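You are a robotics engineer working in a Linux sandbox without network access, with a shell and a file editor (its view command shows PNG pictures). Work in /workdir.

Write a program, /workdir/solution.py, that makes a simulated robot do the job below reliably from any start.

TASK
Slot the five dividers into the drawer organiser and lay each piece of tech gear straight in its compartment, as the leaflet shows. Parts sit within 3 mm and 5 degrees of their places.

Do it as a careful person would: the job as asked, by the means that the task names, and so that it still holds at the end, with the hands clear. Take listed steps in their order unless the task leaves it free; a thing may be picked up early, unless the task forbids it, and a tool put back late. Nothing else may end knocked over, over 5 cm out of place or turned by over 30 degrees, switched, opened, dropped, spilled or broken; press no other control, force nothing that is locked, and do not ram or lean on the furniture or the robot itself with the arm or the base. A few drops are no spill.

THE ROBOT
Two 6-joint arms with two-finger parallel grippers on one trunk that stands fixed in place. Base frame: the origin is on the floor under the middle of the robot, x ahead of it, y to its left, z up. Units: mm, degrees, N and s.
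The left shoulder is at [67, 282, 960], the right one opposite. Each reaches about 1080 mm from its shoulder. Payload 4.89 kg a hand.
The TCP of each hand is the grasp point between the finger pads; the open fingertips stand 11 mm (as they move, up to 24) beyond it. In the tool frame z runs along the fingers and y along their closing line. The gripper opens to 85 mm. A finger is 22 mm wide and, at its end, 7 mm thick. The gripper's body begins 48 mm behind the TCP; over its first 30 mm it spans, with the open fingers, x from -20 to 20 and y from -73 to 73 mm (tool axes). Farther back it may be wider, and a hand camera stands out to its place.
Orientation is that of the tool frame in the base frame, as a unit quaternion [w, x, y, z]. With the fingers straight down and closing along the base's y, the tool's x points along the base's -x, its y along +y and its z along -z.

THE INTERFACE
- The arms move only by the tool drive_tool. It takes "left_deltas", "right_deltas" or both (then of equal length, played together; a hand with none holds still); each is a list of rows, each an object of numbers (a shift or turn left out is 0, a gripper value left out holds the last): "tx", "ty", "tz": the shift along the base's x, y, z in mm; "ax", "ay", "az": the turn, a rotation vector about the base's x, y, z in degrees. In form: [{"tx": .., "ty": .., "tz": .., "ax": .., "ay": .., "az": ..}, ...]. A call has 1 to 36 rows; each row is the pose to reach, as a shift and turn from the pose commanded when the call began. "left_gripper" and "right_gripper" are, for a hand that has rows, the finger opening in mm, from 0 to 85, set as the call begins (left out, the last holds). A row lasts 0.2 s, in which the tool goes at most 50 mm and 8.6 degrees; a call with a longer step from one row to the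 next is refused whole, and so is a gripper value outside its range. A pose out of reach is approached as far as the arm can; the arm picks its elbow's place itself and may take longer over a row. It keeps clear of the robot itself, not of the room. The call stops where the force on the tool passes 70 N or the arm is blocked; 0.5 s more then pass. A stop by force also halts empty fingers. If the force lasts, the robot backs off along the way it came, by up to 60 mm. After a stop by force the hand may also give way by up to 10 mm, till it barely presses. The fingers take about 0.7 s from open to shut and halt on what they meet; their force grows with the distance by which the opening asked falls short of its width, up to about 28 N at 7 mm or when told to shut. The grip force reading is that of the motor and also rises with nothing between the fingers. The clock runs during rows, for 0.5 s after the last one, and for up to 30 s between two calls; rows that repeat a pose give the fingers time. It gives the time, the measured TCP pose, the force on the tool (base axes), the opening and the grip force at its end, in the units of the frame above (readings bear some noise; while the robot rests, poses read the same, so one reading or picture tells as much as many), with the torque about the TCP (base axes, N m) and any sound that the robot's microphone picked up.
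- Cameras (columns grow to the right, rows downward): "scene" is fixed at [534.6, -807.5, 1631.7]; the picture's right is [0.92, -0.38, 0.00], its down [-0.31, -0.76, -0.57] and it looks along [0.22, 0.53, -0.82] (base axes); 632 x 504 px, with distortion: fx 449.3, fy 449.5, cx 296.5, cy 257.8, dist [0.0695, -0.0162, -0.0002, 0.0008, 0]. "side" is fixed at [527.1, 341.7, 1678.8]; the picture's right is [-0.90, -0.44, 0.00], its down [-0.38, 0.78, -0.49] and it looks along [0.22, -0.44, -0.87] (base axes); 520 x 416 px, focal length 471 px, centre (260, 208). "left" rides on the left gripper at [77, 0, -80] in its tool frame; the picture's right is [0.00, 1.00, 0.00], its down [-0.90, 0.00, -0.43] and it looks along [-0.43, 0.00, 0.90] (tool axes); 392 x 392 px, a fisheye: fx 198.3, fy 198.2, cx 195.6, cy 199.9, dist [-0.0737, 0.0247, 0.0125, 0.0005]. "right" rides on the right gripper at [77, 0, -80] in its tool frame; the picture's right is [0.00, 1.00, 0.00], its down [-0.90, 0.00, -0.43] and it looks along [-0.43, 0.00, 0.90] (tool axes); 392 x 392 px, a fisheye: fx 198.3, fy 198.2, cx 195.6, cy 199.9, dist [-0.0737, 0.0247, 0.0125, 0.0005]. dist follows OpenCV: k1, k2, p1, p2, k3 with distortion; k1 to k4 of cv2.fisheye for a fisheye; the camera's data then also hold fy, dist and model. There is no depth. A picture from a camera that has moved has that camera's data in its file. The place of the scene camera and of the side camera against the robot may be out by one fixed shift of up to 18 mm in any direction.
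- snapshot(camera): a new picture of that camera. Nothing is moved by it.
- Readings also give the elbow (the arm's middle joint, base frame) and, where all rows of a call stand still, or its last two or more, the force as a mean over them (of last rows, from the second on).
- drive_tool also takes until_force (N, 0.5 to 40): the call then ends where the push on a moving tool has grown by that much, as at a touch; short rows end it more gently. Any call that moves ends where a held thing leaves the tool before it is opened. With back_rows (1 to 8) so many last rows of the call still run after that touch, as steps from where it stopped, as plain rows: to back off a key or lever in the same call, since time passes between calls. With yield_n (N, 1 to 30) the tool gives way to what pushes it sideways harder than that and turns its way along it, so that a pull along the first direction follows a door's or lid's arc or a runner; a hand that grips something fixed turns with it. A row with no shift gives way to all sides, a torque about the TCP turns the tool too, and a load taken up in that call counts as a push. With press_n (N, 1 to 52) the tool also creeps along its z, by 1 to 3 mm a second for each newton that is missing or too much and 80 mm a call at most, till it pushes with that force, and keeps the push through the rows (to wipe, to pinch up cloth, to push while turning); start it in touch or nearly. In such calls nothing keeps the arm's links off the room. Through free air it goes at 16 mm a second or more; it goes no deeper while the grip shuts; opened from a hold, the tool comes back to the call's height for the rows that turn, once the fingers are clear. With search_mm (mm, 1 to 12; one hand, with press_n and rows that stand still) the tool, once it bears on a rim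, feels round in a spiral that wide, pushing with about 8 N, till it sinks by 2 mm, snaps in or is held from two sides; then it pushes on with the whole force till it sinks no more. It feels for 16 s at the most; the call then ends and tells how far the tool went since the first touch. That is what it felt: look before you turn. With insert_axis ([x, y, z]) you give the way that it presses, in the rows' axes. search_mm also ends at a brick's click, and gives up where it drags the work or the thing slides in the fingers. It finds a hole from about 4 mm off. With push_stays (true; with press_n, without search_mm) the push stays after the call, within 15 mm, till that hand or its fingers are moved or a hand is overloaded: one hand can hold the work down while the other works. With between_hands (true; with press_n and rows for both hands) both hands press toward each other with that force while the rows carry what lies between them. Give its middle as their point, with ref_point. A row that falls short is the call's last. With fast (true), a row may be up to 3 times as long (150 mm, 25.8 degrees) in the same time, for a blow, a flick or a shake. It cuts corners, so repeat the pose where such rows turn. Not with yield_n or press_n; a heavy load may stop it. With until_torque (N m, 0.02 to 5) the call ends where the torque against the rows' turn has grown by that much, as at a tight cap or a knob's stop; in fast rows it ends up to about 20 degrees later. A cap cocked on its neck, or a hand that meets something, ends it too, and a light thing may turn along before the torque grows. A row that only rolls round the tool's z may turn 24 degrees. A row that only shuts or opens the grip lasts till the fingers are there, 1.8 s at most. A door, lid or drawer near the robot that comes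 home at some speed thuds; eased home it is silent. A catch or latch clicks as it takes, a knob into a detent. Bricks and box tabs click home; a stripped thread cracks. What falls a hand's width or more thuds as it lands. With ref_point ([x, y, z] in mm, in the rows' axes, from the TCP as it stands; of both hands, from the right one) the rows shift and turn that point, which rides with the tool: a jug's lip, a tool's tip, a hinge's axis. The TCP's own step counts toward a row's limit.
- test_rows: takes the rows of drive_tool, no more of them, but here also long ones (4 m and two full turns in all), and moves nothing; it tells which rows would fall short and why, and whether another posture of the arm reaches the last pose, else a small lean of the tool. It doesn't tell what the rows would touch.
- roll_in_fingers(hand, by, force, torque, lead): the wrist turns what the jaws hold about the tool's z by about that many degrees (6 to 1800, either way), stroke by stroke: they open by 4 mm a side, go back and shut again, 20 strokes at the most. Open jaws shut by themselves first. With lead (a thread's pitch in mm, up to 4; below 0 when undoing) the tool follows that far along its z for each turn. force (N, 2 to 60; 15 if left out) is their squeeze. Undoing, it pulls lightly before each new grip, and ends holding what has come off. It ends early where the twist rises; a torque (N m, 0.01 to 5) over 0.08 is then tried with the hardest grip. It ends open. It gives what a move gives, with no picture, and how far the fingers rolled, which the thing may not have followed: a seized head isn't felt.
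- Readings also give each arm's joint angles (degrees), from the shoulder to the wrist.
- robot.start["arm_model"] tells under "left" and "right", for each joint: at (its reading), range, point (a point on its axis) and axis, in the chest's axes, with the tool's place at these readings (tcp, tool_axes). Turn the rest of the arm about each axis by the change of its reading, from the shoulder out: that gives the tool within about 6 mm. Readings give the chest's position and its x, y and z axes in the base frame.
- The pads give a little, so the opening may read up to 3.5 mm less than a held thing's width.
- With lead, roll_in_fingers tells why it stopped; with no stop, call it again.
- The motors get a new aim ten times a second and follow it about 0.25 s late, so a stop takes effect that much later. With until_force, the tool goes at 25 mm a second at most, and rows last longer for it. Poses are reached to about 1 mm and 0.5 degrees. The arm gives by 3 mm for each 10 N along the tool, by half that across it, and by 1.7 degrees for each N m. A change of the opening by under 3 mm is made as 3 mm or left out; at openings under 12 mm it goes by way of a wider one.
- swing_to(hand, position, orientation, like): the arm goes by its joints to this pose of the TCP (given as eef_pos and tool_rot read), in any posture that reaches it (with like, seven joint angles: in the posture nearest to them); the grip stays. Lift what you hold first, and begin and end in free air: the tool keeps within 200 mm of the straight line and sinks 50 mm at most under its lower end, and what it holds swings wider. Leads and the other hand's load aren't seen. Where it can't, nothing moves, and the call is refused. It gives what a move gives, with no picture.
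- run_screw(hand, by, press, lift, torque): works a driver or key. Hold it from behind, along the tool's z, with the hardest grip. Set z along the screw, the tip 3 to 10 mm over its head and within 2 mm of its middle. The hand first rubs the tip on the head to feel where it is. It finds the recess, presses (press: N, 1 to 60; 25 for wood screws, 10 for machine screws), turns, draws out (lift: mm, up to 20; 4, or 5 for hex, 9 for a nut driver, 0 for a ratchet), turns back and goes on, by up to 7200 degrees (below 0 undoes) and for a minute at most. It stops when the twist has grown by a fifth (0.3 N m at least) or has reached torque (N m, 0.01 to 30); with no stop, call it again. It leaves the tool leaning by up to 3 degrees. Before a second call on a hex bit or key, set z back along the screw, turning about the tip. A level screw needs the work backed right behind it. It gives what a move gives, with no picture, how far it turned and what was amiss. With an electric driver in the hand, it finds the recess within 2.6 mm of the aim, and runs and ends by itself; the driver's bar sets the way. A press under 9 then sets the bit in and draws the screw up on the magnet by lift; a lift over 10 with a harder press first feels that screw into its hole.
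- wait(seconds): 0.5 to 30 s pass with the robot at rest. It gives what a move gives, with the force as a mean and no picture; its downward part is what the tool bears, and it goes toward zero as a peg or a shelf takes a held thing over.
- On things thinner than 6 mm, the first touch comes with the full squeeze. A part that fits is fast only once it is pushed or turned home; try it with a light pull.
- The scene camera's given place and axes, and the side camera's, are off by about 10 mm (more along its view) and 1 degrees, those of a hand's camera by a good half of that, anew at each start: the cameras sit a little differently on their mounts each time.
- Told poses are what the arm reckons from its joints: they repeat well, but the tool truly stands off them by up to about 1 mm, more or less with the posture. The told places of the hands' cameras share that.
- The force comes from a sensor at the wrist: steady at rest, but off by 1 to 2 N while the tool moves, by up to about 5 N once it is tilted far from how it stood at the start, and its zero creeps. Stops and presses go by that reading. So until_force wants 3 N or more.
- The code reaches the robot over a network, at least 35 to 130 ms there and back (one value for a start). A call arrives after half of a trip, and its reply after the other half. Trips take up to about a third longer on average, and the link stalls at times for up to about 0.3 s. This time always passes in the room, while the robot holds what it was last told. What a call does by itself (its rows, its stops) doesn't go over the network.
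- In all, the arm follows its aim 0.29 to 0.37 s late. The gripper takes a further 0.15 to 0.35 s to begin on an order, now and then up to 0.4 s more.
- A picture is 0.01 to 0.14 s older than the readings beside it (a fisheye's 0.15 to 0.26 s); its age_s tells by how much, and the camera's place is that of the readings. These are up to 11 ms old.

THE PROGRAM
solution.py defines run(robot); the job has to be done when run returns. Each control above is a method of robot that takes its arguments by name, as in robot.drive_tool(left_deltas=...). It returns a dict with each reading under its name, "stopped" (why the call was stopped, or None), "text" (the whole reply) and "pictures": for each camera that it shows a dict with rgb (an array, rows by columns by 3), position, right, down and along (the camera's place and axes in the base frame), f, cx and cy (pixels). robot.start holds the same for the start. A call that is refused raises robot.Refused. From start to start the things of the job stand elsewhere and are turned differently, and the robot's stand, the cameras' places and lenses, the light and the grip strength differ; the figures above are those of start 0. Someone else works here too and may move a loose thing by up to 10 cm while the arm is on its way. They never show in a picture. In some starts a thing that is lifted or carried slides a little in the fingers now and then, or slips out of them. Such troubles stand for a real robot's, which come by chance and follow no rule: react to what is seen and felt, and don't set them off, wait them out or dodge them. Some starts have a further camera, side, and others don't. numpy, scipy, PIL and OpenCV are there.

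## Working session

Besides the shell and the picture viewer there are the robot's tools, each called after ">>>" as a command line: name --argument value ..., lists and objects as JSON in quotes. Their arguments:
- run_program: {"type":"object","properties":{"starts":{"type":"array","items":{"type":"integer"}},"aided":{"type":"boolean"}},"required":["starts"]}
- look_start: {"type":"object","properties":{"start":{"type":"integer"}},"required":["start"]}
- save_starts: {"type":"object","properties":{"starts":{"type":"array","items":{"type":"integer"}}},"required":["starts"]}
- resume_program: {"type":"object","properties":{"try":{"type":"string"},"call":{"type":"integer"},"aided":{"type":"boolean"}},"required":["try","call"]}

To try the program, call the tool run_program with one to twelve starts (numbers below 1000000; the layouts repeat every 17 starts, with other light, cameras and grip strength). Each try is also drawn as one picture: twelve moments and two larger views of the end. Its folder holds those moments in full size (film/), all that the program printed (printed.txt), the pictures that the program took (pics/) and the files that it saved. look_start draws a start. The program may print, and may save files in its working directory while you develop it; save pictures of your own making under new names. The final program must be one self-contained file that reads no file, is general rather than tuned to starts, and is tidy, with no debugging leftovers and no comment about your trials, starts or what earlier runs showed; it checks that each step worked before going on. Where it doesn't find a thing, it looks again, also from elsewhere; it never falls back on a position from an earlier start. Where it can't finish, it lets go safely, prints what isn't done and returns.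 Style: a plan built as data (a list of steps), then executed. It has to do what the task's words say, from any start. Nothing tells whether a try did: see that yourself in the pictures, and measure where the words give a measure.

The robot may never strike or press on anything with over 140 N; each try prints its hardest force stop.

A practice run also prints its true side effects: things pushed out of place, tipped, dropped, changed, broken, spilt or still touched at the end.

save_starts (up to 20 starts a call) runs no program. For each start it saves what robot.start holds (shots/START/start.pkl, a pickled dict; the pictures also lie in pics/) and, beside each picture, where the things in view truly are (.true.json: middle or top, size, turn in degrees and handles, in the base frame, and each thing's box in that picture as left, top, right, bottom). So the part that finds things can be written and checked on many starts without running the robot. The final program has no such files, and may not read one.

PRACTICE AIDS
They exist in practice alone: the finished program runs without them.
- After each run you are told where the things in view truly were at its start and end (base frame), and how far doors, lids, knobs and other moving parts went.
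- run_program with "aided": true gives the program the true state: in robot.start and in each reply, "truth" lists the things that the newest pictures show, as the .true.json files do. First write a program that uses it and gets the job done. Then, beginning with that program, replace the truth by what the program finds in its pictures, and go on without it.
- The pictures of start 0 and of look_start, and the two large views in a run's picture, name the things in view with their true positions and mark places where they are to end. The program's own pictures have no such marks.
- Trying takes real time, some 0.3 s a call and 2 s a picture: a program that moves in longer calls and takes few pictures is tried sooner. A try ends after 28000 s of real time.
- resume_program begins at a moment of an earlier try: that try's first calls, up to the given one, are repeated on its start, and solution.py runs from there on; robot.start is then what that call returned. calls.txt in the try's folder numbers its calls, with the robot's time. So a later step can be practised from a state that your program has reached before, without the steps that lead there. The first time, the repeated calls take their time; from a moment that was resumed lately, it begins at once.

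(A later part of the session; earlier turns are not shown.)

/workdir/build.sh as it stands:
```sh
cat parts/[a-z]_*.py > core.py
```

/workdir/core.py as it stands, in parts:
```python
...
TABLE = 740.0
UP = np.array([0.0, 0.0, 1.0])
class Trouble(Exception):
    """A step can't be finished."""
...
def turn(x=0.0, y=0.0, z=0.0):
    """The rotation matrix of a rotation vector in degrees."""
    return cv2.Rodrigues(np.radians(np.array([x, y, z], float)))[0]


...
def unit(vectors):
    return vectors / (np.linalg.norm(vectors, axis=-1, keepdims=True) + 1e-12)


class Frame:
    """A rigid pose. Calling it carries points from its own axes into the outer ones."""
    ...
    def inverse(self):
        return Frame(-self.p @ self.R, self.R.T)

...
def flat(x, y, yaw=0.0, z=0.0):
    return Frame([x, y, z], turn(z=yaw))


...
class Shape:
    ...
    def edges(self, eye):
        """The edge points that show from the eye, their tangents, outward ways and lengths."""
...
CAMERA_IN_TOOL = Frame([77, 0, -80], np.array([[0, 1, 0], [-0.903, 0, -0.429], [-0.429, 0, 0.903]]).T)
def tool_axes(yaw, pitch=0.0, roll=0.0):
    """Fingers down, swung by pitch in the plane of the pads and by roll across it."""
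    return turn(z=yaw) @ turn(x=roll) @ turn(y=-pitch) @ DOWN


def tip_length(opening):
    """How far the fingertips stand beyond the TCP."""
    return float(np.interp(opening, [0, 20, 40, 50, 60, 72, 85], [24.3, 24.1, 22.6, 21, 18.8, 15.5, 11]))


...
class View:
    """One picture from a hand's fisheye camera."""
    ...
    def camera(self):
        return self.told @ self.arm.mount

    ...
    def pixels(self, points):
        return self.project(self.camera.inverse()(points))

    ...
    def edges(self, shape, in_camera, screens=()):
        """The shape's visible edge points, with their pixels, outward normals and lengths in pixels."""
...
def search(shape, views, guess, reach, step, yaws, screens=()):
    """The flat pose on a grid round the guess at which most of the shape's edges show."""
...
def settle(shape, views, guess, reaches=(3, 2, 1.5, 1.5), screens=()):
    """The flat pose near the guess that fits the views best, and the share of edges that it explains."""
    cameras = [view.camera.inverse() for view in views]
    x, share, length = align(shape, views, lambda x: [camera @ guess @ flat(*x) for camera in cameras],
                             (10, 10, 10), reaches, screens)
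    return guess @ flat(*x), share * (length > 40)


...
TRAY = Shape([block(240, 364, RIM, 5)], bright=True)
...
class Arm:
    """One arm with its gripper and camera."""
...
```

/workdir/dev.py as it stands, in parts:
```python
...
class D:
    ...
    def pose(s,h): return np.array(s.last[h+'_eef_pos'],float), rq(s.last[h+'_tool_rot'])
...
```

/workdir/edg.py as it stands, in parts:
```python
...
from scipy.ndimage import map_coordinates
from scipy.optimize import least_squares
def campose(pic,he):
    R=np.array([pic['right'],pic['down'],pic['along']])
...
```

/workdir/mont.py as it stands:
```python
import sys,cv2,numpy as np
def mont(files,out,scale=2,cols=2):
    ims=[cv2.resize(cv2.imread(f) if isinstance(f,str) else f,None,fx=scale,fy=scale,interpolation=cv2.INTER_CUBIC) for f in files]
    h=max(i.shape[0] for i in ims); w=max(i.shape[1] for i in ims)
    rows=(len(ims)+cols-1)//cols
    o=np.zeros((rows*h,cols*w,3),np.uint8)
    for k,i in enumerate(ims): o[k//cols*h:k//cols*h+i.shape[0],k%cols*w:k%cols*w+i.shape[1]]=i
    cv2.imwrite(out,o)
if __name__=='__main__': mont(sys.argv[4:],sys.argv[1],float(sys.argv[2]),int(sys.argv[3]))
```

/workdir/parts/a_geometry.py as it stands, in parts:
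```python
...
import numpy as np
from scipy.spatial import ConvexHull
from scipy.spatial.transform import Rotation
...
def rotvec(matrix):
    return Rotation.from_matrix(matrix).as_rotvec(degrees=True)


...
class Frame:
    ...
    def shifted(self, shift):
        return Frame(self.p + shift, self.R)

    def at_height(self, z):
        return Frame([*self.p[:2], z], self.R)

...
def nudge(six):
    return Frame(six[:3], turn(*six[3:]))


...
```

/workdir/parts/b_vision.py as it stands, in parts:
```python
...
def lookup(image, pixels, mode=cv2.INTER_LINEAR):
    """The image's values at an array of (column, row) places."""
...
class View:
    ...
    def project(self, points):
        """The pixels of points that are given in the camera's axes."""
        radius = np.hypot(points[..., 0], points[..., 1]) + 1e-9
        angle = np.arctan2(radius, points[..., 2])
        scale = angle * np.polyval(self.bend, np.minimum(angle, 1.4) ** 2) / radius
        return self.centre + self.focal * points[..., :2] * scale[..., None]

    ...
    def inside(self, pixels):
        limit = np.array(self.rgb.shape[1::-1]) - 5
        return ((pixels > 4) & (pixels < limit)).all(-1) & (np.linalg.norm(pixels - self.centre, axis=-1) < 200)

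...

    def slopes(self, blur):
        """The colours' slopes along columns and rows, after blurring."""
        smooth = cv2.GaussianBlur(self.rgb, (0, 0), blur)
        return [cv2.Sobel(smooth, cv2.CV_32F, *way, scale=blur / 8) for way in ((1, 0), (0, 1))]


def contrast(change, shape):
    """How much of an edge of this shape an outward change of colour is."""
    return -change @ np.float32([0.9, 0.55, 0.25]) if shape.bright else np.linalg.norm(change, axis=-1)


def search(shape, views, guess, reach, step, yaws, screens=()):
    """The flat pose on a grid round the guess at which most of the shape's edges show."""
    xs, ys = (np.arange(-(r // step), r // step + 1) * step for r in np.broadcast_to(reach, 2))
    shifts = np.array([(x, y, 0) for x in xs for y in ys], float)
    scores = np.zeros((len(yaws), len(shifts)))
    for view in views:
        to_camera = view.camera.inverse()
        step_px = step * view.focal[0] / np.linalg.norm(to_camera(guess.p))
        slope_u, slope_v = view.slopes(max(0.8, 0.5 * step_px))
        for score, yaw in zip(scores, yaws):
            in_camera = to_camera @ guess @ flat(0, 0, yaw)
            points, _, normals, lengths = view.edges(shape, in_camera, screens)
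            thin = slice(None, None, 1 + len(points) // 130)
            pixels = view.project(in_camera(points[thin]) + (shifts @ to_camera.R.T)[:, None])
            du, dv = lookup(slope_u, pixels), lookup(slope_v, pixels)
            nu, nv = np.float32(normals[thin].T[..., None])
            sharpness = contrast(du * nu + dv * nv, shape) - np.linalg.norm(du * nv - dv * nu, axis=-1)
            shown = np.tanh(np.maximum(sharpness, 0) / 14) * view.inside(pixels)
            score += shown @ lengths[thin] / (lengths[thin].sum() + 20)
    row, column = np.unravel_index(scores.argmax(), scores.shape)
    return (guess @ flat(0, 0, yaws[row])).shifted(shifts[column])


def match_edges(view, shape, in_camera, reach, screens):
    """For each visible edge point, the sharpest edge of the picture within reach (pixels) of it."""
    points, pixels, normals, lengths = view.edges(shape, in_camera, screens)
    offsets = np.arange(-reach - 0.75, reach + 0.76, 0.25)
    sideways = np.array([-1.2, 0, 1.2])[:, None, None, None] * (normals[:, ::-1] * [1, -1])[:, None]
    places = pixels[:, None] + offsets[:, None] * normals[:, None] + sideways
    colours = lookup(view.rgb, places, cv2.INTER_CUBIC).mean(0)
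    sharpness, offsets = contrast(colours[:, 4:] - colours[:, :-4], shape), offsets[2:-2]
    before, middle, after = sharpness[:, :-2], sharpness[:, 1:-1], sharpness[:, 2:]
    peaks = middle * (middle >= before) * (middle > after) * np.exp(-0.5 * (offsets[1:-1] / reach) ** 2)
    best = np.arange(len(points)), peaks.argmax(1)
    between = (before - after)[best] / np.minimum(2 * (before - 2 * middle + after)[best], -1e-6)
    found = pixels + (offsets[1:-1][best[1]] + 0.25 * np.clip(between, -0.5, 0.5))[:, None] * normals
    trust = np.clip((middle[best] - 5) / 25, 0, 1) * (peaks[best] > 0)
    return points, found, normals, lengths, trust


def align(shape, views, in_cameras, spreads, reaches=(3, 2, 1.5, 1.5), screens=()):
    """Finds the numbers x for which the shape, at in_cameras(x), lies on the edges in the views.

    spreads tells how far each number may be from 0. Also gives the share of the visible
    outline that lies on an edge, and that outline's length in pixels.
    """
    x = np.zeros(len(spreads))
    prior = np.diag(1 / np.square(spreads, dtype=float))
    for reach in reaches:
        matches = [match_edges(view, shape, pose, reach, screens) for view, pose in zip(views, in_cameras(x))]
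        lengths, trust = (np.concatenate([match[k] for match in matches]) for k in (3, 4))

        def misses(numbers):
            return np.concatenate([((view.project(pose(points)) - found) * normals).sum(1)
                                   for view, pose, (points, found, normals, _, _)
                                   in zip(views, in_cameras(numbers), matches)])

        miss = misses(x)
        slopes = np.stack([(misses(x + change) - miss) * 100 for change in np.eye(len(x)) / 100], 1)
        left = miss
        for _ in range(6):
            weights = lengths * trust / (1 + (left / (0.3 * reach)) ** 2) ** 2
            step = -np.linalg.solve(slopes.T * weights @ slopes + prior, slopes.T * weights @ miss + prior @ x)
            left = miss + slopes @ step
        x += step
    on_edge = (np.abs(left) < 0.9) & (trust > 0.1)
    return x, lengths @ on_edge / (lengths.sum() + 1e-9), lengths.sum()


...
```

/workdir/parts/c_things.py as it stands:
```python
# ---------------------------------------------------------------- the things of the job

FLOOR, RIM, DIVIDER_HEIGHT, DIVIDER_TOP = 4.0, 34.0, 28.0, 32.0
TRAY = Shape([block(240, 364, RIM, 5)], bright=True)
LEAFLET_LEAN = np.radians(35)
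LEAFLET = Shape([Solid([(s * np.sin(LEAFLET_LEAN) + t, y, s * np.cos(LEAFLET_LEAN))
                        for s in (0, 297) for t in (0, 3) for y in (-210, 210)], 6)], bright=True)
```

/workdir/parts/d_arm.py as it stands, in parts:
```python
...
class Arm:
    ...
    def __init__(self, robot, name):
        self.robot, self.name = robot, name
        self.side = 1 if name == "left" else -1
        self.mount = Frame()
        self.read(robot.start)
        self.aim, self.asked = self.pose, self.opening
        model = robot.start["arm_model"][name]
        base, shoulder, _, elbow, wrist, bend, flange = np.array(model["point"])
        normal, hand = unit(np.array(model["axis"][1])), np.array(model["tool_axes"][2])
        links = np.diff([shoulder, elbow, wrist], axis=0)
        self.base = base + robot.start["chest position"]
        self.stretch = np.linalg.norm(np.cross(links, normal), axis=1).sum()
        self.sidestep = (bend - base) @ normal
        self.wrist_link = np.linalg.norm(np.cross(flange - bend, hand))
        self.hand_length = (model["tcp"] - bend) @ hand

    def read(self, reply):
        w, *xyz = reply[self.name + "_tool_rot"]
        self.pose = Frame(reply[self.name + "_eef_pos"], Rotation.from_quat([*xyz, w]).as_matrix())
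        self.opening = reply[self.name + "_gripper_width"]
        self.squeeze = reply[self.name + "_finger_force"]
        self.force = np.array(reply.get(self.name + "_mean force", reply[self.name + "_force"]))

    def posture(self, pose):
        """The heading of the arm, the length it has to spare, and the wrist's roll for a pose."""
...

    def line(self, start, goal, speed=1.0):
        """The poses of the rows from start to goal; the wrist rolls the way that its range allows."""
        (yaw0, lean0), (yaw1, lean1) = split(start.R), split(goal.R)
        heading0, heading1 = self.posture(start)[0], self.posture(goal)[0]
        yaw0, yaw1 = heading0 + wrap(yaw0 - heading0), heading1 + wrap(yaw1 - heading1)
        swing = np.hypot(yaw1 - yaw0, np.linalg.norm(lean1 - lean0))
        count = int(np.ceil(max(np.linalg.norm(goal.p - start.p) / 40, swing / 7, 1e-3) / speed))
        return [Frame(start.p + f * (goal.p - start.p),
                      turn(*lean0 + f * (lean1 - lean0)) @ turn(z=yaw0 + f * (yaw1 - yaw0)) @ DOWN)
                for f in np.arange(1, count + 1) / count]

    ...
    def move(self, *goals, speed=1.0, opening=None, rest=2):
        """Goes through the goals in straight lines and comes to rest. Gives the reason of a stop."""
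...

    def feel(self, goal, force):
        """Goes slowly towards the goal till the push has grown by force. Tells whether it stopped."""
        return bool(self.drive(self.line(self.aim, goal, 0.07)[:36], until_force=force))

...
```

View /workdir/v/a.png

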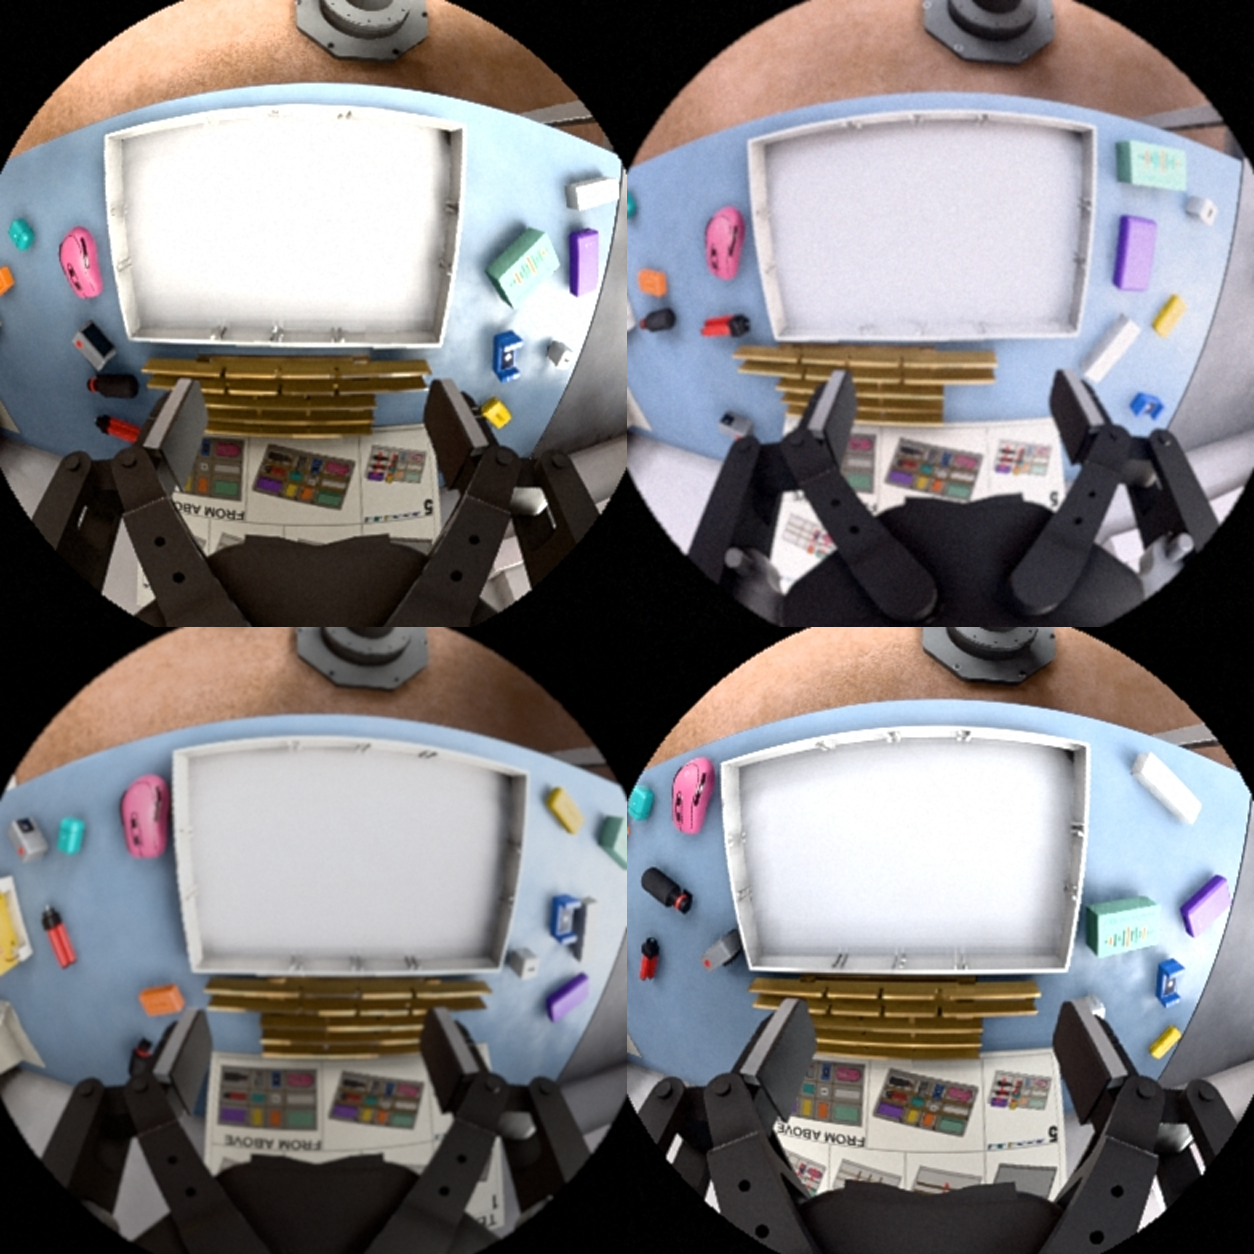

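```bash
cd /workdir; cat runs/007_start1/pics/004_right.json; echo; cat > t2.py <<'E'
from core import *
import pickle,json,glob
for k in range(17):
    s=pickle.load(open(f'shots/{k}/start.pkl','rb'))
    class R: start=s
    out=[]
    for n in ('left','right'):
        a=Arm(R,n); v=View(s['pictures'][n],a); c=a.pose.inverse()@v.told
        out.append((c.p.round(1),c.R[:,2].round(3),v.focal.round(1),v.rgb.shape))
    print(k,*out[0],*out[1][:2], list(s['pictures']))
E
python3 t2.py; cat runs/007_start1/printed.txt runs/007_start12/printed.txt | head -30
```

```text
{"position": [684.4, -169.6, 1057.8], "right": [0.0011, 1.0, 0.0001], "down": [0.9035, -0.001, 0.4286], "along": [0.4286, -0.0003, -0.9035], "f": 198.3, "cx": 195.6, "cy": 199.9, "fy": 198.2, "dist": [-0.0737, 0.0247, 0.0125, 0.0005], "model": "fisheye", "age_s": 0.234}
0 [ 76.3   0.5 -79.8] [-0.429  0.001  0.903] [198.3 198.2] (392, 392, 3) [ 76.7  -0.4 -80.1] [-0.431  0.001  0.902] ['scene', 'right', 'left', 'side']
1 [ 78.1   0.5 -80. ] [-0.43   0.001  0.903] [198.3 198.2] (392, 392, 3) [ 75.4   0.1 -77.7] [-0.43  -0.     0.903] ['scene', 'right', 'left', 'side']
2 [ 76.2  -1.  -79.9] [-0.429 -0.002  0.903] [198.3 198.2] (392, 392, 3) [ 77.3  -0.2 -80.2] [-0.429 -0.001  0.903] ['scene', 'right', 'left', 'side']
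3 [ 76.2  -0.3 -79.7] [-0.43   0.002  0.903] [198.3 198.2] (392, 392, 3) [ 77.4  -0.3 -80.1] [-0.431  0.001  0.903] ['scene', 'right', 'left', 'side']
4 [ 76.4   0.8 -79.8] [-0.43   0.     0.903] [198.3 198.2] (392, 392, 3) [ 76.7  -0.6 -80.1] [-0.429  0.001  0.903] ['scene', 'right', 'left', 'side']
5 [ 76.1   0.  -79.9] [-0.431  0.     0.902] [198.3 198.2] (392, 392, 3) [ 77.7  -0.7 -80.1] [-0.431  0.001  0.902] ['scene', 'right', 'left', 'side']
6 [ 76.7  -1.3 -79.7] [-0.43   0.002  0.903] [198.3 198.2] (392, 392, 3) [ 77.5  -0.1 -80.2] [-0.428  0.001  0.904] ['scene', 'right', 'left', 'side']
7 [ 78.1   0.3 -79.7] [-0.43  -0.001  0.903] [198.3 198.2] (392, 392, 3) [ 76.4   0.3 -80.1] [-0.431 -0.001  0.903] ['scene', 'right', 'left', 'side']
8 [ 76.1  -0.1 -79.9] [-0.43  -0.001  0.903] [198.3 198.2] (392, 392, 3) [ 77.3  -0.7 -80.5] [-0.43   0.001  0.903] ['scene', 'right', 'left', 'side']
9 [ 77.6  -0.6 -80. ] [-0.43   0.001  0.903] [198.3 198.2] (392, 392, 3) [ 77.2   0.7 -80.2] [-0.43   0.002  0.903] ['scene', 'right', 'left', 'side']
10 [ 77.2   0.7 -79.8] [-0.432 -0.     0.902] [198.3 198.2] (392, 392, 3) [ 76.2  -0.1 -80. ] [-0.431 -0.     0.902] ['scene', 'right', 'left', 'side']
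11 [ 77.2  -0.7 -80. ] [-0.431 -0.001  0.902] [198.3 198.2] (392, 392, 3) [ 76.9   0.4 -80.1] [-0.431 -0.001  0.902] ['scene', 'right', 'left', 'side']
12 [ 76.9   0.9 -79.9] [-0.431 -0.     0.903] [198.3 198.2] (392, 392, 3) [ 76.5  -0.1 -80.2] [-0.431 -0.     0.902] ['scene', 'right', 'left', 'side']
13 [ 77.4   0.9 -79.8] [-0.431 -0.     0.902] [198.3 198.2] (392, 392, 3) [ 76.6   0.2 -80. ] [-0.431  0.     0.902] ['scene', 'right', 'left', 'side']
14 [ 76.6  -0.7 -79.9] [-0.43  -0.     0.903] [198.3 198.2] (392, 392, 3) [ 77.5   0.2 -80.1] [-0.43   0.     0.903] ['scene', 'right', 'left', 'side']
15 [ 77.9  -0.3 -80.1] [-0.43   0.001  0.903] [198.3 198.2] (392, 392, 3) [ 77.2   0.7 -80. ] [-0.429  0.002  0.903] ['scene', 'right', 'left', 'side']
16 [ 75.7   0.  -79.8] [-0.431  0.001  0.902] [198.3 198.2] (392, 392, 3) [ 77.3  -0.6 -79.8] [-0.433  0.001  0.901] ['scene', 'right', 'left', 'side']
[ 721.65444    -181.09323119  740.        ] 0.9148955466891912 0.5209925787124634
Traceback (most recent call last):
  File "/workdir/collect.py", line 31, in run
    go(a,within(a,[c[0]+dx,c[1]+dy,z],yaw)); look(a,'rack')
    ~~^^^^^^^^^^^^^^^^^^^^^^^^^^^^^^^^^^^^^
  File "/workdir/collect.py", line 10, in go
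    s=a.move(*g)
  File "/workdir/core.py", line 438, in move
    poses += self.line(poses[-1] if poses else self.aim, goal, speed)
             ~~~~~~~~~^^^^^^^^^^^^^^^^^^^^^^^^^^^^^^^^^^^^^^^^^^^^^^^
  File "/workdir/core.py", line 407, in line
    (yaw0, lean0), (yaw1, lean1) = split(start.R), split(goal.R)
                                                         ^^^^^^
AttributeError: 'NoneType' object has no attribute 'R'
[ 693.66373105 -221.65214861  740.        ] 0.0022691993495397695 0.6870588269735117
```

```bash
cd /workdir; cat > off.py <<'E'
"""offline helpers"""
from core import *
import pickle,json,glob,time
from mont import mont
class FakeArm:
    def __init__(s,name='right'): s.name=name; s.mount=Frame(); s.pose=Frame(); s.opening=85
def view_file(f,arm=None,opening=85):
    arm=arm or FakeArm()
    d=json.load(open(f[:-4]+'.json')); d['rgb']=cv2.imread(f)[:,:,::-1].copy()
    v=View(d,arm); v.tool=v.told@CAMERA_IN_TOOL.inverse(); v.opening=opening
    return v
def view_shot(s,arm):
    arm.pose=Frame(s['p'],s['R']); arm.opening=s['w']; return View(s['pic'],arm)
def draw(v,things,scale=3,crop=None,screens=()):
    im=cv2.resize(np.clip(v.rgb,0,255).astype(np.uint8)[:,:,::-1],None,fx=scale,fy=scale,interpolation=cv2.INTER_CUBIC)
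    for k,(sh,fr) in enumerate(things):
        _,px,_,_=v.edges(sh,v.camera.inverse()@fr,screens)
        for p in px: cv2.circle(im,tuple(((p+.5)*scale*16-8).astype(int).tolist()),12,[(0,0,255),(0,255,0),(255,0,0),(0,255,255),(255,0,255)][k%5],-1,cv2.LINE_AA,4)
    if crop is not None:
        c=(v.pixels(np.array(crop[0],float))*scale).astype(int); r=int(crop[1]*scale)
        im=cv2.copyMakeBorder(im,1500,1500,1500,1500,cv2.BORDER_CONSTANT)[c[1]+1500-r:c[1]+1500+r,c[0]+1500-r:c[0]+1500+r]
    return im
E
cat > t3.py <<'E'
from off import *
ims=[]
for k,f in ((1,'runs/007_start1/pics/004_right.png'),(12,sorted(glob.glob('runs/007_start12/pics/*_right.png'))[1])):
    v=view_file(f)
    tr=[t for t in json.load(open(glob.glob(f'shots/{k}/pics/*scene.true.json')[0])) if 'organiser' in t['name']] if 0 else None
    g=search(TRAY,[v],flat(730,-170,0,TABLE),(100,170),5,range(-14,15,2)); print(g.p,g.yaw)
    g2,sh=settle(TRAY,[v],g,(6,3,2)); print(g2.p,g2.yaw,sh)
    T={1:flat(725,-197,0,TABLE),12:flat(736,-220,0,TABLE)}[k]
    ims.append(draw(v,[(TRAY,g),(TRAY,g2),(TRAY,T)],2))
mont(ims,'v/a.png',1,2)
E
python3 t3.py; ls shots/1 shots/1/pics; python3 -c "
import json
for k in (1,12):
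    d=json.load(open(f'shots/{k}/pics/000_scene.true.json')); print(str(d)[:600])"
```

```text
[ 720. -180.  740.] 0.0
[ 721.65444    -181.09323119  740.        ] 0.9148955466891912 0.5209925787124634
[ 695. -220.  740.] 0.0
[ 693.66373105 -221.65214861  740.        ] 0.0022691993495397695 0.6870588269735117
shots/1:
pics
start.pkl

shots/1/pics:
000_left.json
000_left.png
000_left.true.json
000_right.json
000_right.png
000_right.true.json
000_scene.json
000_scene.png
000_scene.true.json
000_side.json
000_side.png
000_side.true.json
{'time_s': 0.0, 'things': [{'name': 'drawer organiser', 'centre': [725.0, -197.0, 757.0], 'size': [364.0, 240.0, 34.0], 'yaw': -89.0, 'tilt': 0, 'foot_top_z': [740.0, 774.0], 'box': [192, 232, 348, 334]}, {'name': 'long divider', 'centre': [878.0, -286.0, 758.0], 'size': [354.0, 4.0, 28.0], 'yaw': -91.0, 'tilt': 0, 'foot_top_z': [744.0, 772.0], 'box': [297, 242, 381, 313]}, {'name': 'long divider', 'centre': [902.0, -286.0, 758.0], 'size': [354.0, 4.0, 28.0], 'yaw': -91.0, 'tilt': 0, 'foot_top_z': [744.0, 772.0], 'box': [305, 239, 388, 310]}, {'name': 'short divider', 'centre': [926.0, -287.0,
{'time_s': 0.0, 'things': [{'name': 'drawer organiser', 'centre': [736.0, -210.0, 757.0], 'size': [364.0, 240.0, 34.0], 'yaw': -90.0, 'tilt': 0, 'foot_top_z': [740.0, 774.0], 'box': [172, 176, 400, 341]}, {'name': 'long divider', 'centre': [887.0, -232.0, 758.0], 'size': [354.0, 4.0, 28.0], 'yaw': -90.0, 'tilt': 0, 'foot_top_z': [744.0, 772.0], 'box': [297, 178, 421, 280]}, {'name': 'long divider', 'centre': [911.0, -232.0, 758.0], 'size': [354.0, 4.0, 28.0], 'yaw': -90.0, 'tilt': 0, 'foot_top_z': [744.0, 772.0], 'box': [306, 174, 431, 275]}, {'name': 'short divider', 'centre': [935.0, -232.0,
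```

View /workdir/v/a.png

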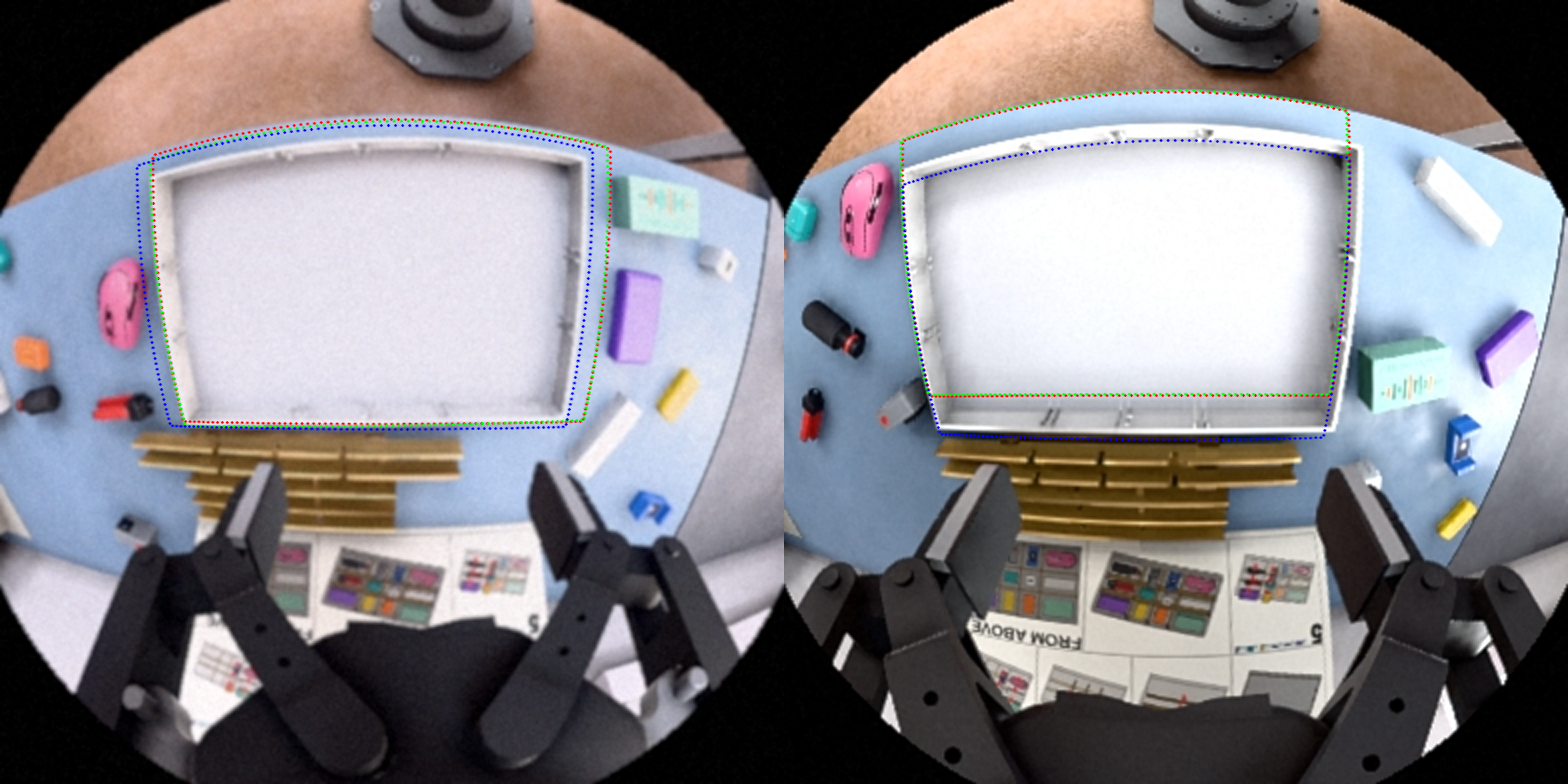

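```bash
cd /workdir
python3 - <<'E'
import re
s=open('parts/b_vision.py').read()
old=s[s.index('def search('):s.index('def match_edges')]
new='''def search(shape, views, guess, reach, step, yaws, lifts=(0,), screens=()):
    """The pose on a grid round the guess at which most of the shape's edges show."""
    xs, ys = (np.arange(-(r // step), r // step + 1) * step for r in np.broadcast_to(reach, 2))
    shifts = np.array(list(itertools.product(xs, ys, lifts)), float)
    scores = np.zeros((len(yaws), len(shifts)))
    for view in views:
        to_camera = view.camera.inverse()
        step_px = step * view.focal[0] / np.linalg.norm(to_camera(guess.p))
        slope_u, slope_v = view.slopes(max(0.8, 0.5 * step_px))
        for score, yaw in zip(scores, yaws):
            in_camera = to_camera @ guess @ flat(0, 0, yaw)
            points, _, normals, lengths = view.edges(shape, in_camera, screens)
            thin = slice(None, None, 1 + len(points) // 100)
            pixels = view.project(in_camera(points[thin]) + (shifts @ to_camera.R.T)[:, None])
            du, dv = lookup(slope_u, pixels), lookup(slope_v, pixels)
            nu, nv = np.float32(normals[thin].T[..., None])
            sharpness = contrast(du * nu + dv * nv, shape) - np.linalg.norm(du * nv - dv * nu, axis=-1)
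            shown = np.tanh(np.maximum(sharpness, 0) / (28 if shape.bright else 14)) * view.inside(pixels)
            score += shown @ lengths[thin] / (lengths[thin].sum() + 20)
    row, column = np.unravel_index(scores.argmax(), scores.shape)
    return (guess @ flat(0, 0, yaws[row])).shifted(shifts[column])


'''
s=s.replace(old,new)
s=s.replace("def align(shape, views, in_cameras, spreads, reaches=(3, 2, 1.5, 1.5), screens=()):","def align(shape, views, in_cameras, spreads, reaches=(3, 2, 1.5, 1.5), screens=(), start=0):")
s=s.replace("    x = np.zeros(len(spreads))\n","    x = np.zeros(len(spreads)) + start\n")
s+='''
def calibrate(shape, views, guess):
    """Finds where one hand's camera truly sits and where the shape stands, from views of all sides."""
    def in_cameras(x):
        return [(view.told @ nudge(x[:6])).inverse() @ guess @ flat(*x[6:]) for view in views]

    def misses(x):
        return np.r_[np.ravel([pose(corners) for pose in in_cameras(x)]) - np.ravel(seen), 4 * x / spreads]

    spreads, corners = np.array([8, 8, 14, 1, 1, 1, 30, 30, 5]), shape.solids[0].corners
    seen = [(view.camera.inverse() @ search(shape, [view], guess, 42, 6, (-3, 0, 3), range(-27, 28, 9)))(corners)
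            for view in views]
    start = least_squares(misses, np.zeros(9), loss="soft_l1", f_scale=4).x
    x, share, _ = align(shape, views, in_cameras, spreads, (8, 6, 4, 3, 2, 1.5, 1.5), start=start)
    return nudge(x[:6]), guess @ flat(*x[6:]), share

'''
open('parts/b_vision.py','w').write(s)
s=open('parts/a_geometry.py').read()
s=s.replace("from scipy.spatial import ConvexHull","from scipy.optimize import least_squares\nfrom scipy.spatial import ConvexHull")
open('parts/a_geometry.py','w').write(s)
E
sh build.sh; cat > t3.py <<'E'
from off import *
for k in (0,1,10,12):
    fs=sorted(glob.glob(f'runs/007_start{k}/pics/*_right.png'))[1:8]
    a=FakeArm(); V=[view_file(f,a) for f in fs]
    t=time.time()
    g=search(TRAY,V[:1],flat(730,-170,0,TABLE),(104,168),8,range(-12,13,3),range(-27,28,9)); print(g.p,g.yaw,time.time()-t)
    m,g,sh=calibrate(TRAY,V,g.at_height(TABLE)); print(m.p.round(2),rotvec(m.R).round(2),g.p.round(2),round(g.yaw,2),sh,time.time()-t)
    print([ (x['centre'],x['yaw']) for x in json.load(open(f'shots/{k}/pics/000_scene.true.json'))['things'][:1]])
E
python3 t3.py
```

```text
[ 714. -186.  767.] 0.0 0.9375345706939697
[0.37 1.9  2.85] [ 0.32 -0.26  0.25] [ 729.   -208.26  740.  ] -1.33 0.9981550074997818 1.4979400634765625
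[([729.0, -209.0, 757.0], -91.0)]
[ 730. -186.  731.] 0.0 0.8939123153686523
[ -5.2    2.54 -16.66] [ 0.12 -0.05  0.25] [ 725.11 -196.75  740.  ] 0.57 0.9829788349763214 1.4429779052734375
[([725.0, -197.0, 757.0], -89.0)]
[ 746. -138.  713.] 0.0 0.9116132259368896
[ 0.81 -0.71 -2.25] [ 0.21 -0.35  0.02] [ 730.7  -123.26  740.  ] -0.35 0.9850668345873098 1.4384839534759521
[([730.0, -125.0, 757.0], -90.0)]
[ 722. -210.  749.] 0.0 0.9304115772247314
[ 2.55  4.75 13.42] [-0.27  0.16  0.01] [ 736.23 -210.01  740.  ] 0.01 0.9978794212438418 1.5153090953826904
[([736.0, -210.0, 757.0], -90.0)]
```

```bash
cd /workdir; cat > t3.py <<'E'
from off import *
ims=[]
for k in (0,10):
    fs=sorted(glob.glob(f'runs/007_start{k}/pics/*_right.png'))[1:8]
    a=FakeArm(); V=[view_file(f,a) for f in fs]
    g=search(TRAY,V[:1],flat(730,-170,0,TABLE),(104,168),8,range(-12,13,3),range(-27,28,9)); print(g.p,g.yaw)
    T={0:flat(729,-208,-1,TABLE),10:flat(730,-124,0,TABLE)}[k]
    v=V[0]
    ims.append(draw(v,[(TRAY,g),(TRAY,T)],2))
    su,sv=v.slopes(2.5)
    for F in (g,T):
        p,px,n,l=v.edges(TRAY,v.camera.inverse()@F)
        du,dv=lookup(su,px),lookup(sv,px); nu,nv=np.float32(n.T[...,None])
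        s=contrast(du*nu+dv*nv,TRAY); t=np.linalg.norm(du*nv-dv*nu,axis=-1)
        print(len(p),s[::8].round(),t[::8].round(), np.tanh(np.maximum(s-t,0)/28)@l/l.sum())
mont(ims,'v/a.png',1,2)
E
python3 t3.py
```

```text
[ 714. -186.  767.] 0.0
242 [ 26.  42.  46.  67.  71.  64.  45.  91.  96.  81.  73.  77.  68.  66.
 -21.  10.  97. 113.  98.  71.  63.  44.  31.  12. -10.   3.   1.  11.
  24.  -6.  29.] [36.  9.  1.  2.  1.  1.  4.  0.  1. 10.  7.  1.  5.  5. 17. 14.  2.  2.
  2.  5.  3.  3.  0.  4.  2.  1.  1.  8.  4.  6.  5.] 0.6994347855011764
242 [ 36.  60.  61.  74.  58.  72.  42.  77.  95.  77.  81.  76.  75.  85.
  68.   7.  21.  32.  15.  28.  36.  33.  44.  51.  34. -36. -46. -35.
 -40. -55. -30.] [27.  8.  6.  2.  3.  1. 15.  1.  1.  4.  1.  2.  3.  2. 15. 12.  3.  1.
  5.  0.  3.  1.  1.  3.  4.  0.  2.  2.  6.  4. 11.] 0.6740523872946895
[ 746. -138.  713.] 0.0
242 [32. 59. 64. 65. 67. 63. 31. 75. 82. 57. 65. 42. 45. 40. 51. -7.  3.  2.
  8.  7. 14. 15. 10.  9. 10. 32. 43. 35. 38. 31.  1.] [14.  3.  4.  5.  5.  2. 19.  3. 12.  4.  1.  2.  2.  3.  2.  5.  6.  0.
  2.  3.  2.  3.  2.  3. 59.  5.  2.  2.  2.  1. 43.] 0.6583153859262335
242 [ 34.  67.  70.  76.  83.  67.  35.  77.  76.  49.  56.  47.  31.  46.
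  12. -36.   8.  14.  10.  18.  18.  19.  23.  27.  19. -36. -46. -48.
 -47. -46.  -4.] [16.  1.  1.  4.  4.  9. 18.  2.  4.  2.  1.  8.  2.  3.  7.  4.  1.  1.
  0.  0.  0.  1.  1.  0.  4.  1.  1.  0.  2.  7. 38.] 0.5924937803878508
```

```bash
cd /workdir; python3 - <<'E'
s=open('parts/b_vision.py').read()
old=s[s.index('    def slopes('):s.index('def match_edges')]
new='''    def edge_maps(self, shape, slack):
        """For 16 outward ways, how clear an edge of the shape lies within slack of each pixel (0 to 1)."""
        smooth = cv2.GaussianBlur(self.rgb, (0, 0), 0.8)
        du, dv = (cv2.Sobel(smooth, cv2.CV_32F, *way, scale=1 / 8) for way in ((1, 0), (0, 1)))
        disc = cv2.getStructuringElement(cv2.MORPH_ELLIPSE, (2 * round(slack) + 1,) * 2)
        inside = self.inside(np.stack(np.indices(du.shape[:2])[::-1], -1))
        maps = []
        for angle in np.radians(np.arange(16) * 22.5):
            c, s = np.float32([np.cos(angle), np.sin(angle)])
            sharpness = contrast(du * c + dv * s, shape) - np.linalg.norm(du * s - dv * c, axis=-1)
            clear = np.tanh(np.maximum(sharpness, 0) / (25 if shape.bright else 14)) * inside
            maps.append(cv2.GaussianBlur(cv2.dilate(clear, disc), (0, 0), 0.5 + 0.3 * slack))
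        return np.array(maps)


def contrast(change, shape):
    """How much of an edge of this shape an outward change of colour is."""
    return -change @ np.float32([0.9, 0.55, 0.25]) if shape.bright else np.linalg.norm(change, axis=-1)


def search(shape, views, guess, reach, step, yaws, lifts=(0,), screens=()):
    """The pose on a grid round the guess at which most of the shape's edges show."""
    xs, ys = (np.arange(-(r // step), r // step + 1) * step for r in np.broadcast_to(reach, 2))
    shifts = np.array(list(itertools.product(xs, ys, lifts)), float)
    scores = np.zeros((len(yaws), len(shifts)))
    for view in views:
        to_camera = view.camera.inverse()
        maps = view.edge_maps(shape, 0.6 * step * view.focal[0] / np.linalg.norm(to_camera(guess.p)))
        for score, yaw in zip(scores, yaws):
            in_camera = to_camera @ guess @ flat(0, 0, yaw)
            points, _, normals, lengths = view.edges(shape, in_camera, screens)
            thin = slice(None, None, 1 + len(points) // 100)
            pixels = view.project(in_camera(points[thin]) + (shifts @ to_camera.R.T)[:, None])
            column, row = np.clip(pixels.round().astype(int), 0, maps.shape[1] - 1).transpose(2, 0, 1)
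            way = (np.arctan2(normals[thin, 1], normals[thin, 0]) * 8 / np.pi).round().astype(int)
            score += maps[way, row, column] @ lengths[thin] / (lengths[thin].sum() + 20)
    row, column = np.unravel_index(scores.argmax(), scores.shape)
    return (guess @ flat(0, 0, yaws[row])).shifted(shifts[column])


'''
s=s.replace(old,new)
open('parts/b_vision.py','w').write(s)
E
sh build.sh; cat > t3.py <<'E'
from off import *
for k in (0,1,10,12):
    fs=sorted(glob.glob(f'runs/007_start{k}/pics/*_right.png'))[1:8]
    a=FakeArm(); V=[view_file(f,a) for f in fs]
    t=time.time()
    g=search(TRAY,V[:1],flat(730,-170,0,TABLE),(104,168),8,range(-12,13,3),range(-27,28,9)); print(g.p,g.yaw,time.time()-t)
    m,g,sh=calibrate(TRAY,V,g.at_height(TABLE)); print(m.p.round(2),rotvec(m.R).round(2),g.p.round(2),round(g.yaw,2),sh,time.time()-t)
    print([ (x['centre'],x['yaw']) for x in json.load(open(f'shots/{k}/pics/000_scene.true.json'))['things'][:1]])
E
python3 t3.py
```

```text
[ 730. -210.  740.] 0.0 0.5147626399993896
[0.37 1.91 2.85] [ 0.32 -0.26  0.25] [ 729.   -208.26  740.  ] -1.33 0.9981550137967645 1.2849907875061035
[([729.0, -209.0, 757.0], -91.0)]
[ 730. -194.  722.] 0.0 0.42671942710876465
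[ -5.2    2.53 -16.66] [ 0.12 -0.05  0.25] [ 725.11 -196.75  740.  ] 0.58 0.9829788184341544 1.2030577659606934
[([725.0, -197.0, 757.0], -89.0)]
[ 730. -122.  740.] 0.0 0.467984676361084
[ 0.79 -0.71 -2.25] [ 0.2  -0.34  0.02] [ 730.7  -123.26  740.  ] -0.35 0.98506664147514 1.2262778282165527
[([730.0, -125.0, 757.0], -90.0)]
[ 722. -210.  749.] 0.0 0.42071080207824707
[ 2.55  4.74 13.42] [-0.27  0.16  0.01] [ 736.23 -210.01  740.  ] 0.01 0.9978794379664969 1.1750755310058594
[([736.0, -210.0, 757.0], -90.0)]
```

```bash
cd /workdir; python3 - <<'E'
s=open('parts/d_arm.py').read()
s=s.replace('''    def line(self, start''','''    def within(self, pose):
        """The pose, drawn towards the arm's base as far as its reach demands."""
        back = unit((self.base - pose.p) * [1, 1, 0])
        while self.posture(pose)[1] < 8:
            pose = pose.shifted(4 * back)
        return pose

    def viewpoint(self, spot, height, yaw):
        """The upright pose that has the camera at this height over the spot."""
        return self.within(Frame(spot + height * UP, tool_axes(yaw)) @ Frame(-CAMERA_IN_TOOL.p))

    def line(self, start''')
s=s.replace('''        self.mount = Frame()
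''','''        self.mount, self.tray = Frame(), None
''')
open('parts/d_arm.py','w').write(s)
E
cat > parts/f_job.py <<'E'

# ---------------------------------------------------------------- the job

class Job:
    """What is known of the table, and the steps that change it."""

    def __init__(self, robot):
        self.right, self.left = Arm(robot, "right"), Arm(robot, "left")
        self.busy = None

    def use(self, arm):
        """Parks the other arm, so that this one has the table to itself."""
        if self.busy is not arm:
            self.park(self.left if arm is self.right else self.right)
            self.busy = arm

    def park(self, arm):
        arm.go(arm.within(arm.aim.at_height(max(arm.aim.p[2], TABLE + 160))),
               Frame([500, arm.side * 500, TABLE + 250], tool_axes(0)), rest=0)

    def find_tray(self, arm):
        for x, y in ((680, -160), (680, -260), (680, -60), (620, -160)):
            arm.go(arm.viewpoint(np.array([x, y, TABLE]), 320, 0))
            view = arm.look()
            guess = search(TRAY, [view], flat(x + 50, y, 0, TABLE), (104, 168), 8, range(-15, 16, 3), range(-27, 28, 9))
            camera = view.camera.inverse()
            if align(TRAY, [view], lambda x: [camera @ guess @ nudge(x)], (9, 9, 9, 2, 2, 2), (6, 4, 3, 2))[1] > 0.75:
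                return guess.at_height(TABLE)
        raise Trouble("the organiser wasn't found")

    def take_bearings(self, arm):
        """Feels how high the organiser's floor lies, then calibrates the hand's camera on its rim."""
        self.use(arm)
        guess = self.right.tray or self.find_tray(arm)
        over = Frame(guess([-50, 110 * arm.side, 70]), tool_axes(0))
        arm.go(arm.within(over.shifted(90 * UP)), over, over.shifted(-28 * UP), opening=0)
        if not arm.feel(over.shifted(-60 * UP), 4):
            raise Trouble("the organiser's floor wasn't felt")
        guess = guess.at_height(arm.pose.p[2] - tip_length(0) - FLOOR)
        arm.go(over, opening=85, rest=0)
        heading, views = arm.posture(over)[0], []
        for more in (0, 30):
            for roll, x, y, height in CALIBRATION_VIEWS:
                arm.go(arm.viewpoint(guess([x, y + 30 * arm.side, 0]), height + more, heading + roll))
                views.append(arm.look())
            mount, tray, share = calibrate(TRAY, views, guess)
            print(arm.name, mount.p.round(2), rotvec(mount.R).round(2), tray.p.round(2), round(tray.yaw, 2), share)
            if share > 0.8:
                arm.mount, arm.tray = mount, tray
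                return
        raise Trouble(f"the {arm.name} camera couldn't be calibrated")
E
cat >> parts/c_things.py <<'E'
CALIBRATION_VIEWS = [(-150, 20, 0, 250), (-75, 0, 0, 320), (0, 0, -110, 230), (0, -20, 110, 230),
                     (0, -60, 0, 330), (75, 0, 0, 320), (150, 20, 0, 250)]
E
python3 - <<'E'
s=open('/workdir/parts/d_arm.py').read()
s=s.replace('''    def feel(self''','''    def go(self, *goals, **options):
        """A move through free air."""
        stopped = self.move(*goals, **options)
        if stopped:
            raise Trouble(f"the {self.name} arm was stopped: {stopped}")

    def feel(self''')
open('/workdir/parts/d_arm.py','w').write(s)
E
sh build.sh
cat > collect.py <<'E'
from core import *
import pickle
def run(robot):
    J=Job(robot); shots=[]; truth=robot.start['truth']
    def look(a,tag):
        r=robot.snapshot(camera=a.name)
        shots.append(dict(hand=a.name,tag=tag,pic=r['pictures'][a.name],p=a.pose.p,R=a.pose.R,w=a.opening,truth=truth,mount=(a.mount.p,a.mount.R),tray=(a.tray.p,a.tray.R)))
    for a in (J.right,J.left):
        J.take_bearings(a); T=a.tray; c=T.p
        if a is J.right:
            for x,y,h,yaw in [(160,-40,230,150),(110,60,230,0),(130,-120,200,0)]:
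                a.go(a.viewpoint(T([x,y,0]),h,yaw)); look(a,'rack')
        for x,dy,yaw in [(0,330,90),(160,330,90),(60,330,0)]:
            a.go(a.viewpoint(T([x,a.side*dy,0]),290,yaw*a.side)); look(a,'survey')
        for t in truth:
            if 'divider' in t['name'] or 'organiser' in t['name'] or np.sign(t['centre'][1]-c[1])!=a.side: continue
            p=np.r_[t['centre'][:2],c[2]]
            for yw in ((0,-90*a.side) if p[0]<900 else (0,)):
                f=a.viewpoint(p-turn(z=yw)@[15,0,0],180 if p[1]>c[1]-440 else 225,yw)
                a.go(f); look(a,t['name'])
    J.park(J.left)
    pickle.dump(shots,open('shots.pkl','wb'))
E
cat solution.py
```

```text
import sys
sys.path.insert(0,'/workdir')
from collect import run
```

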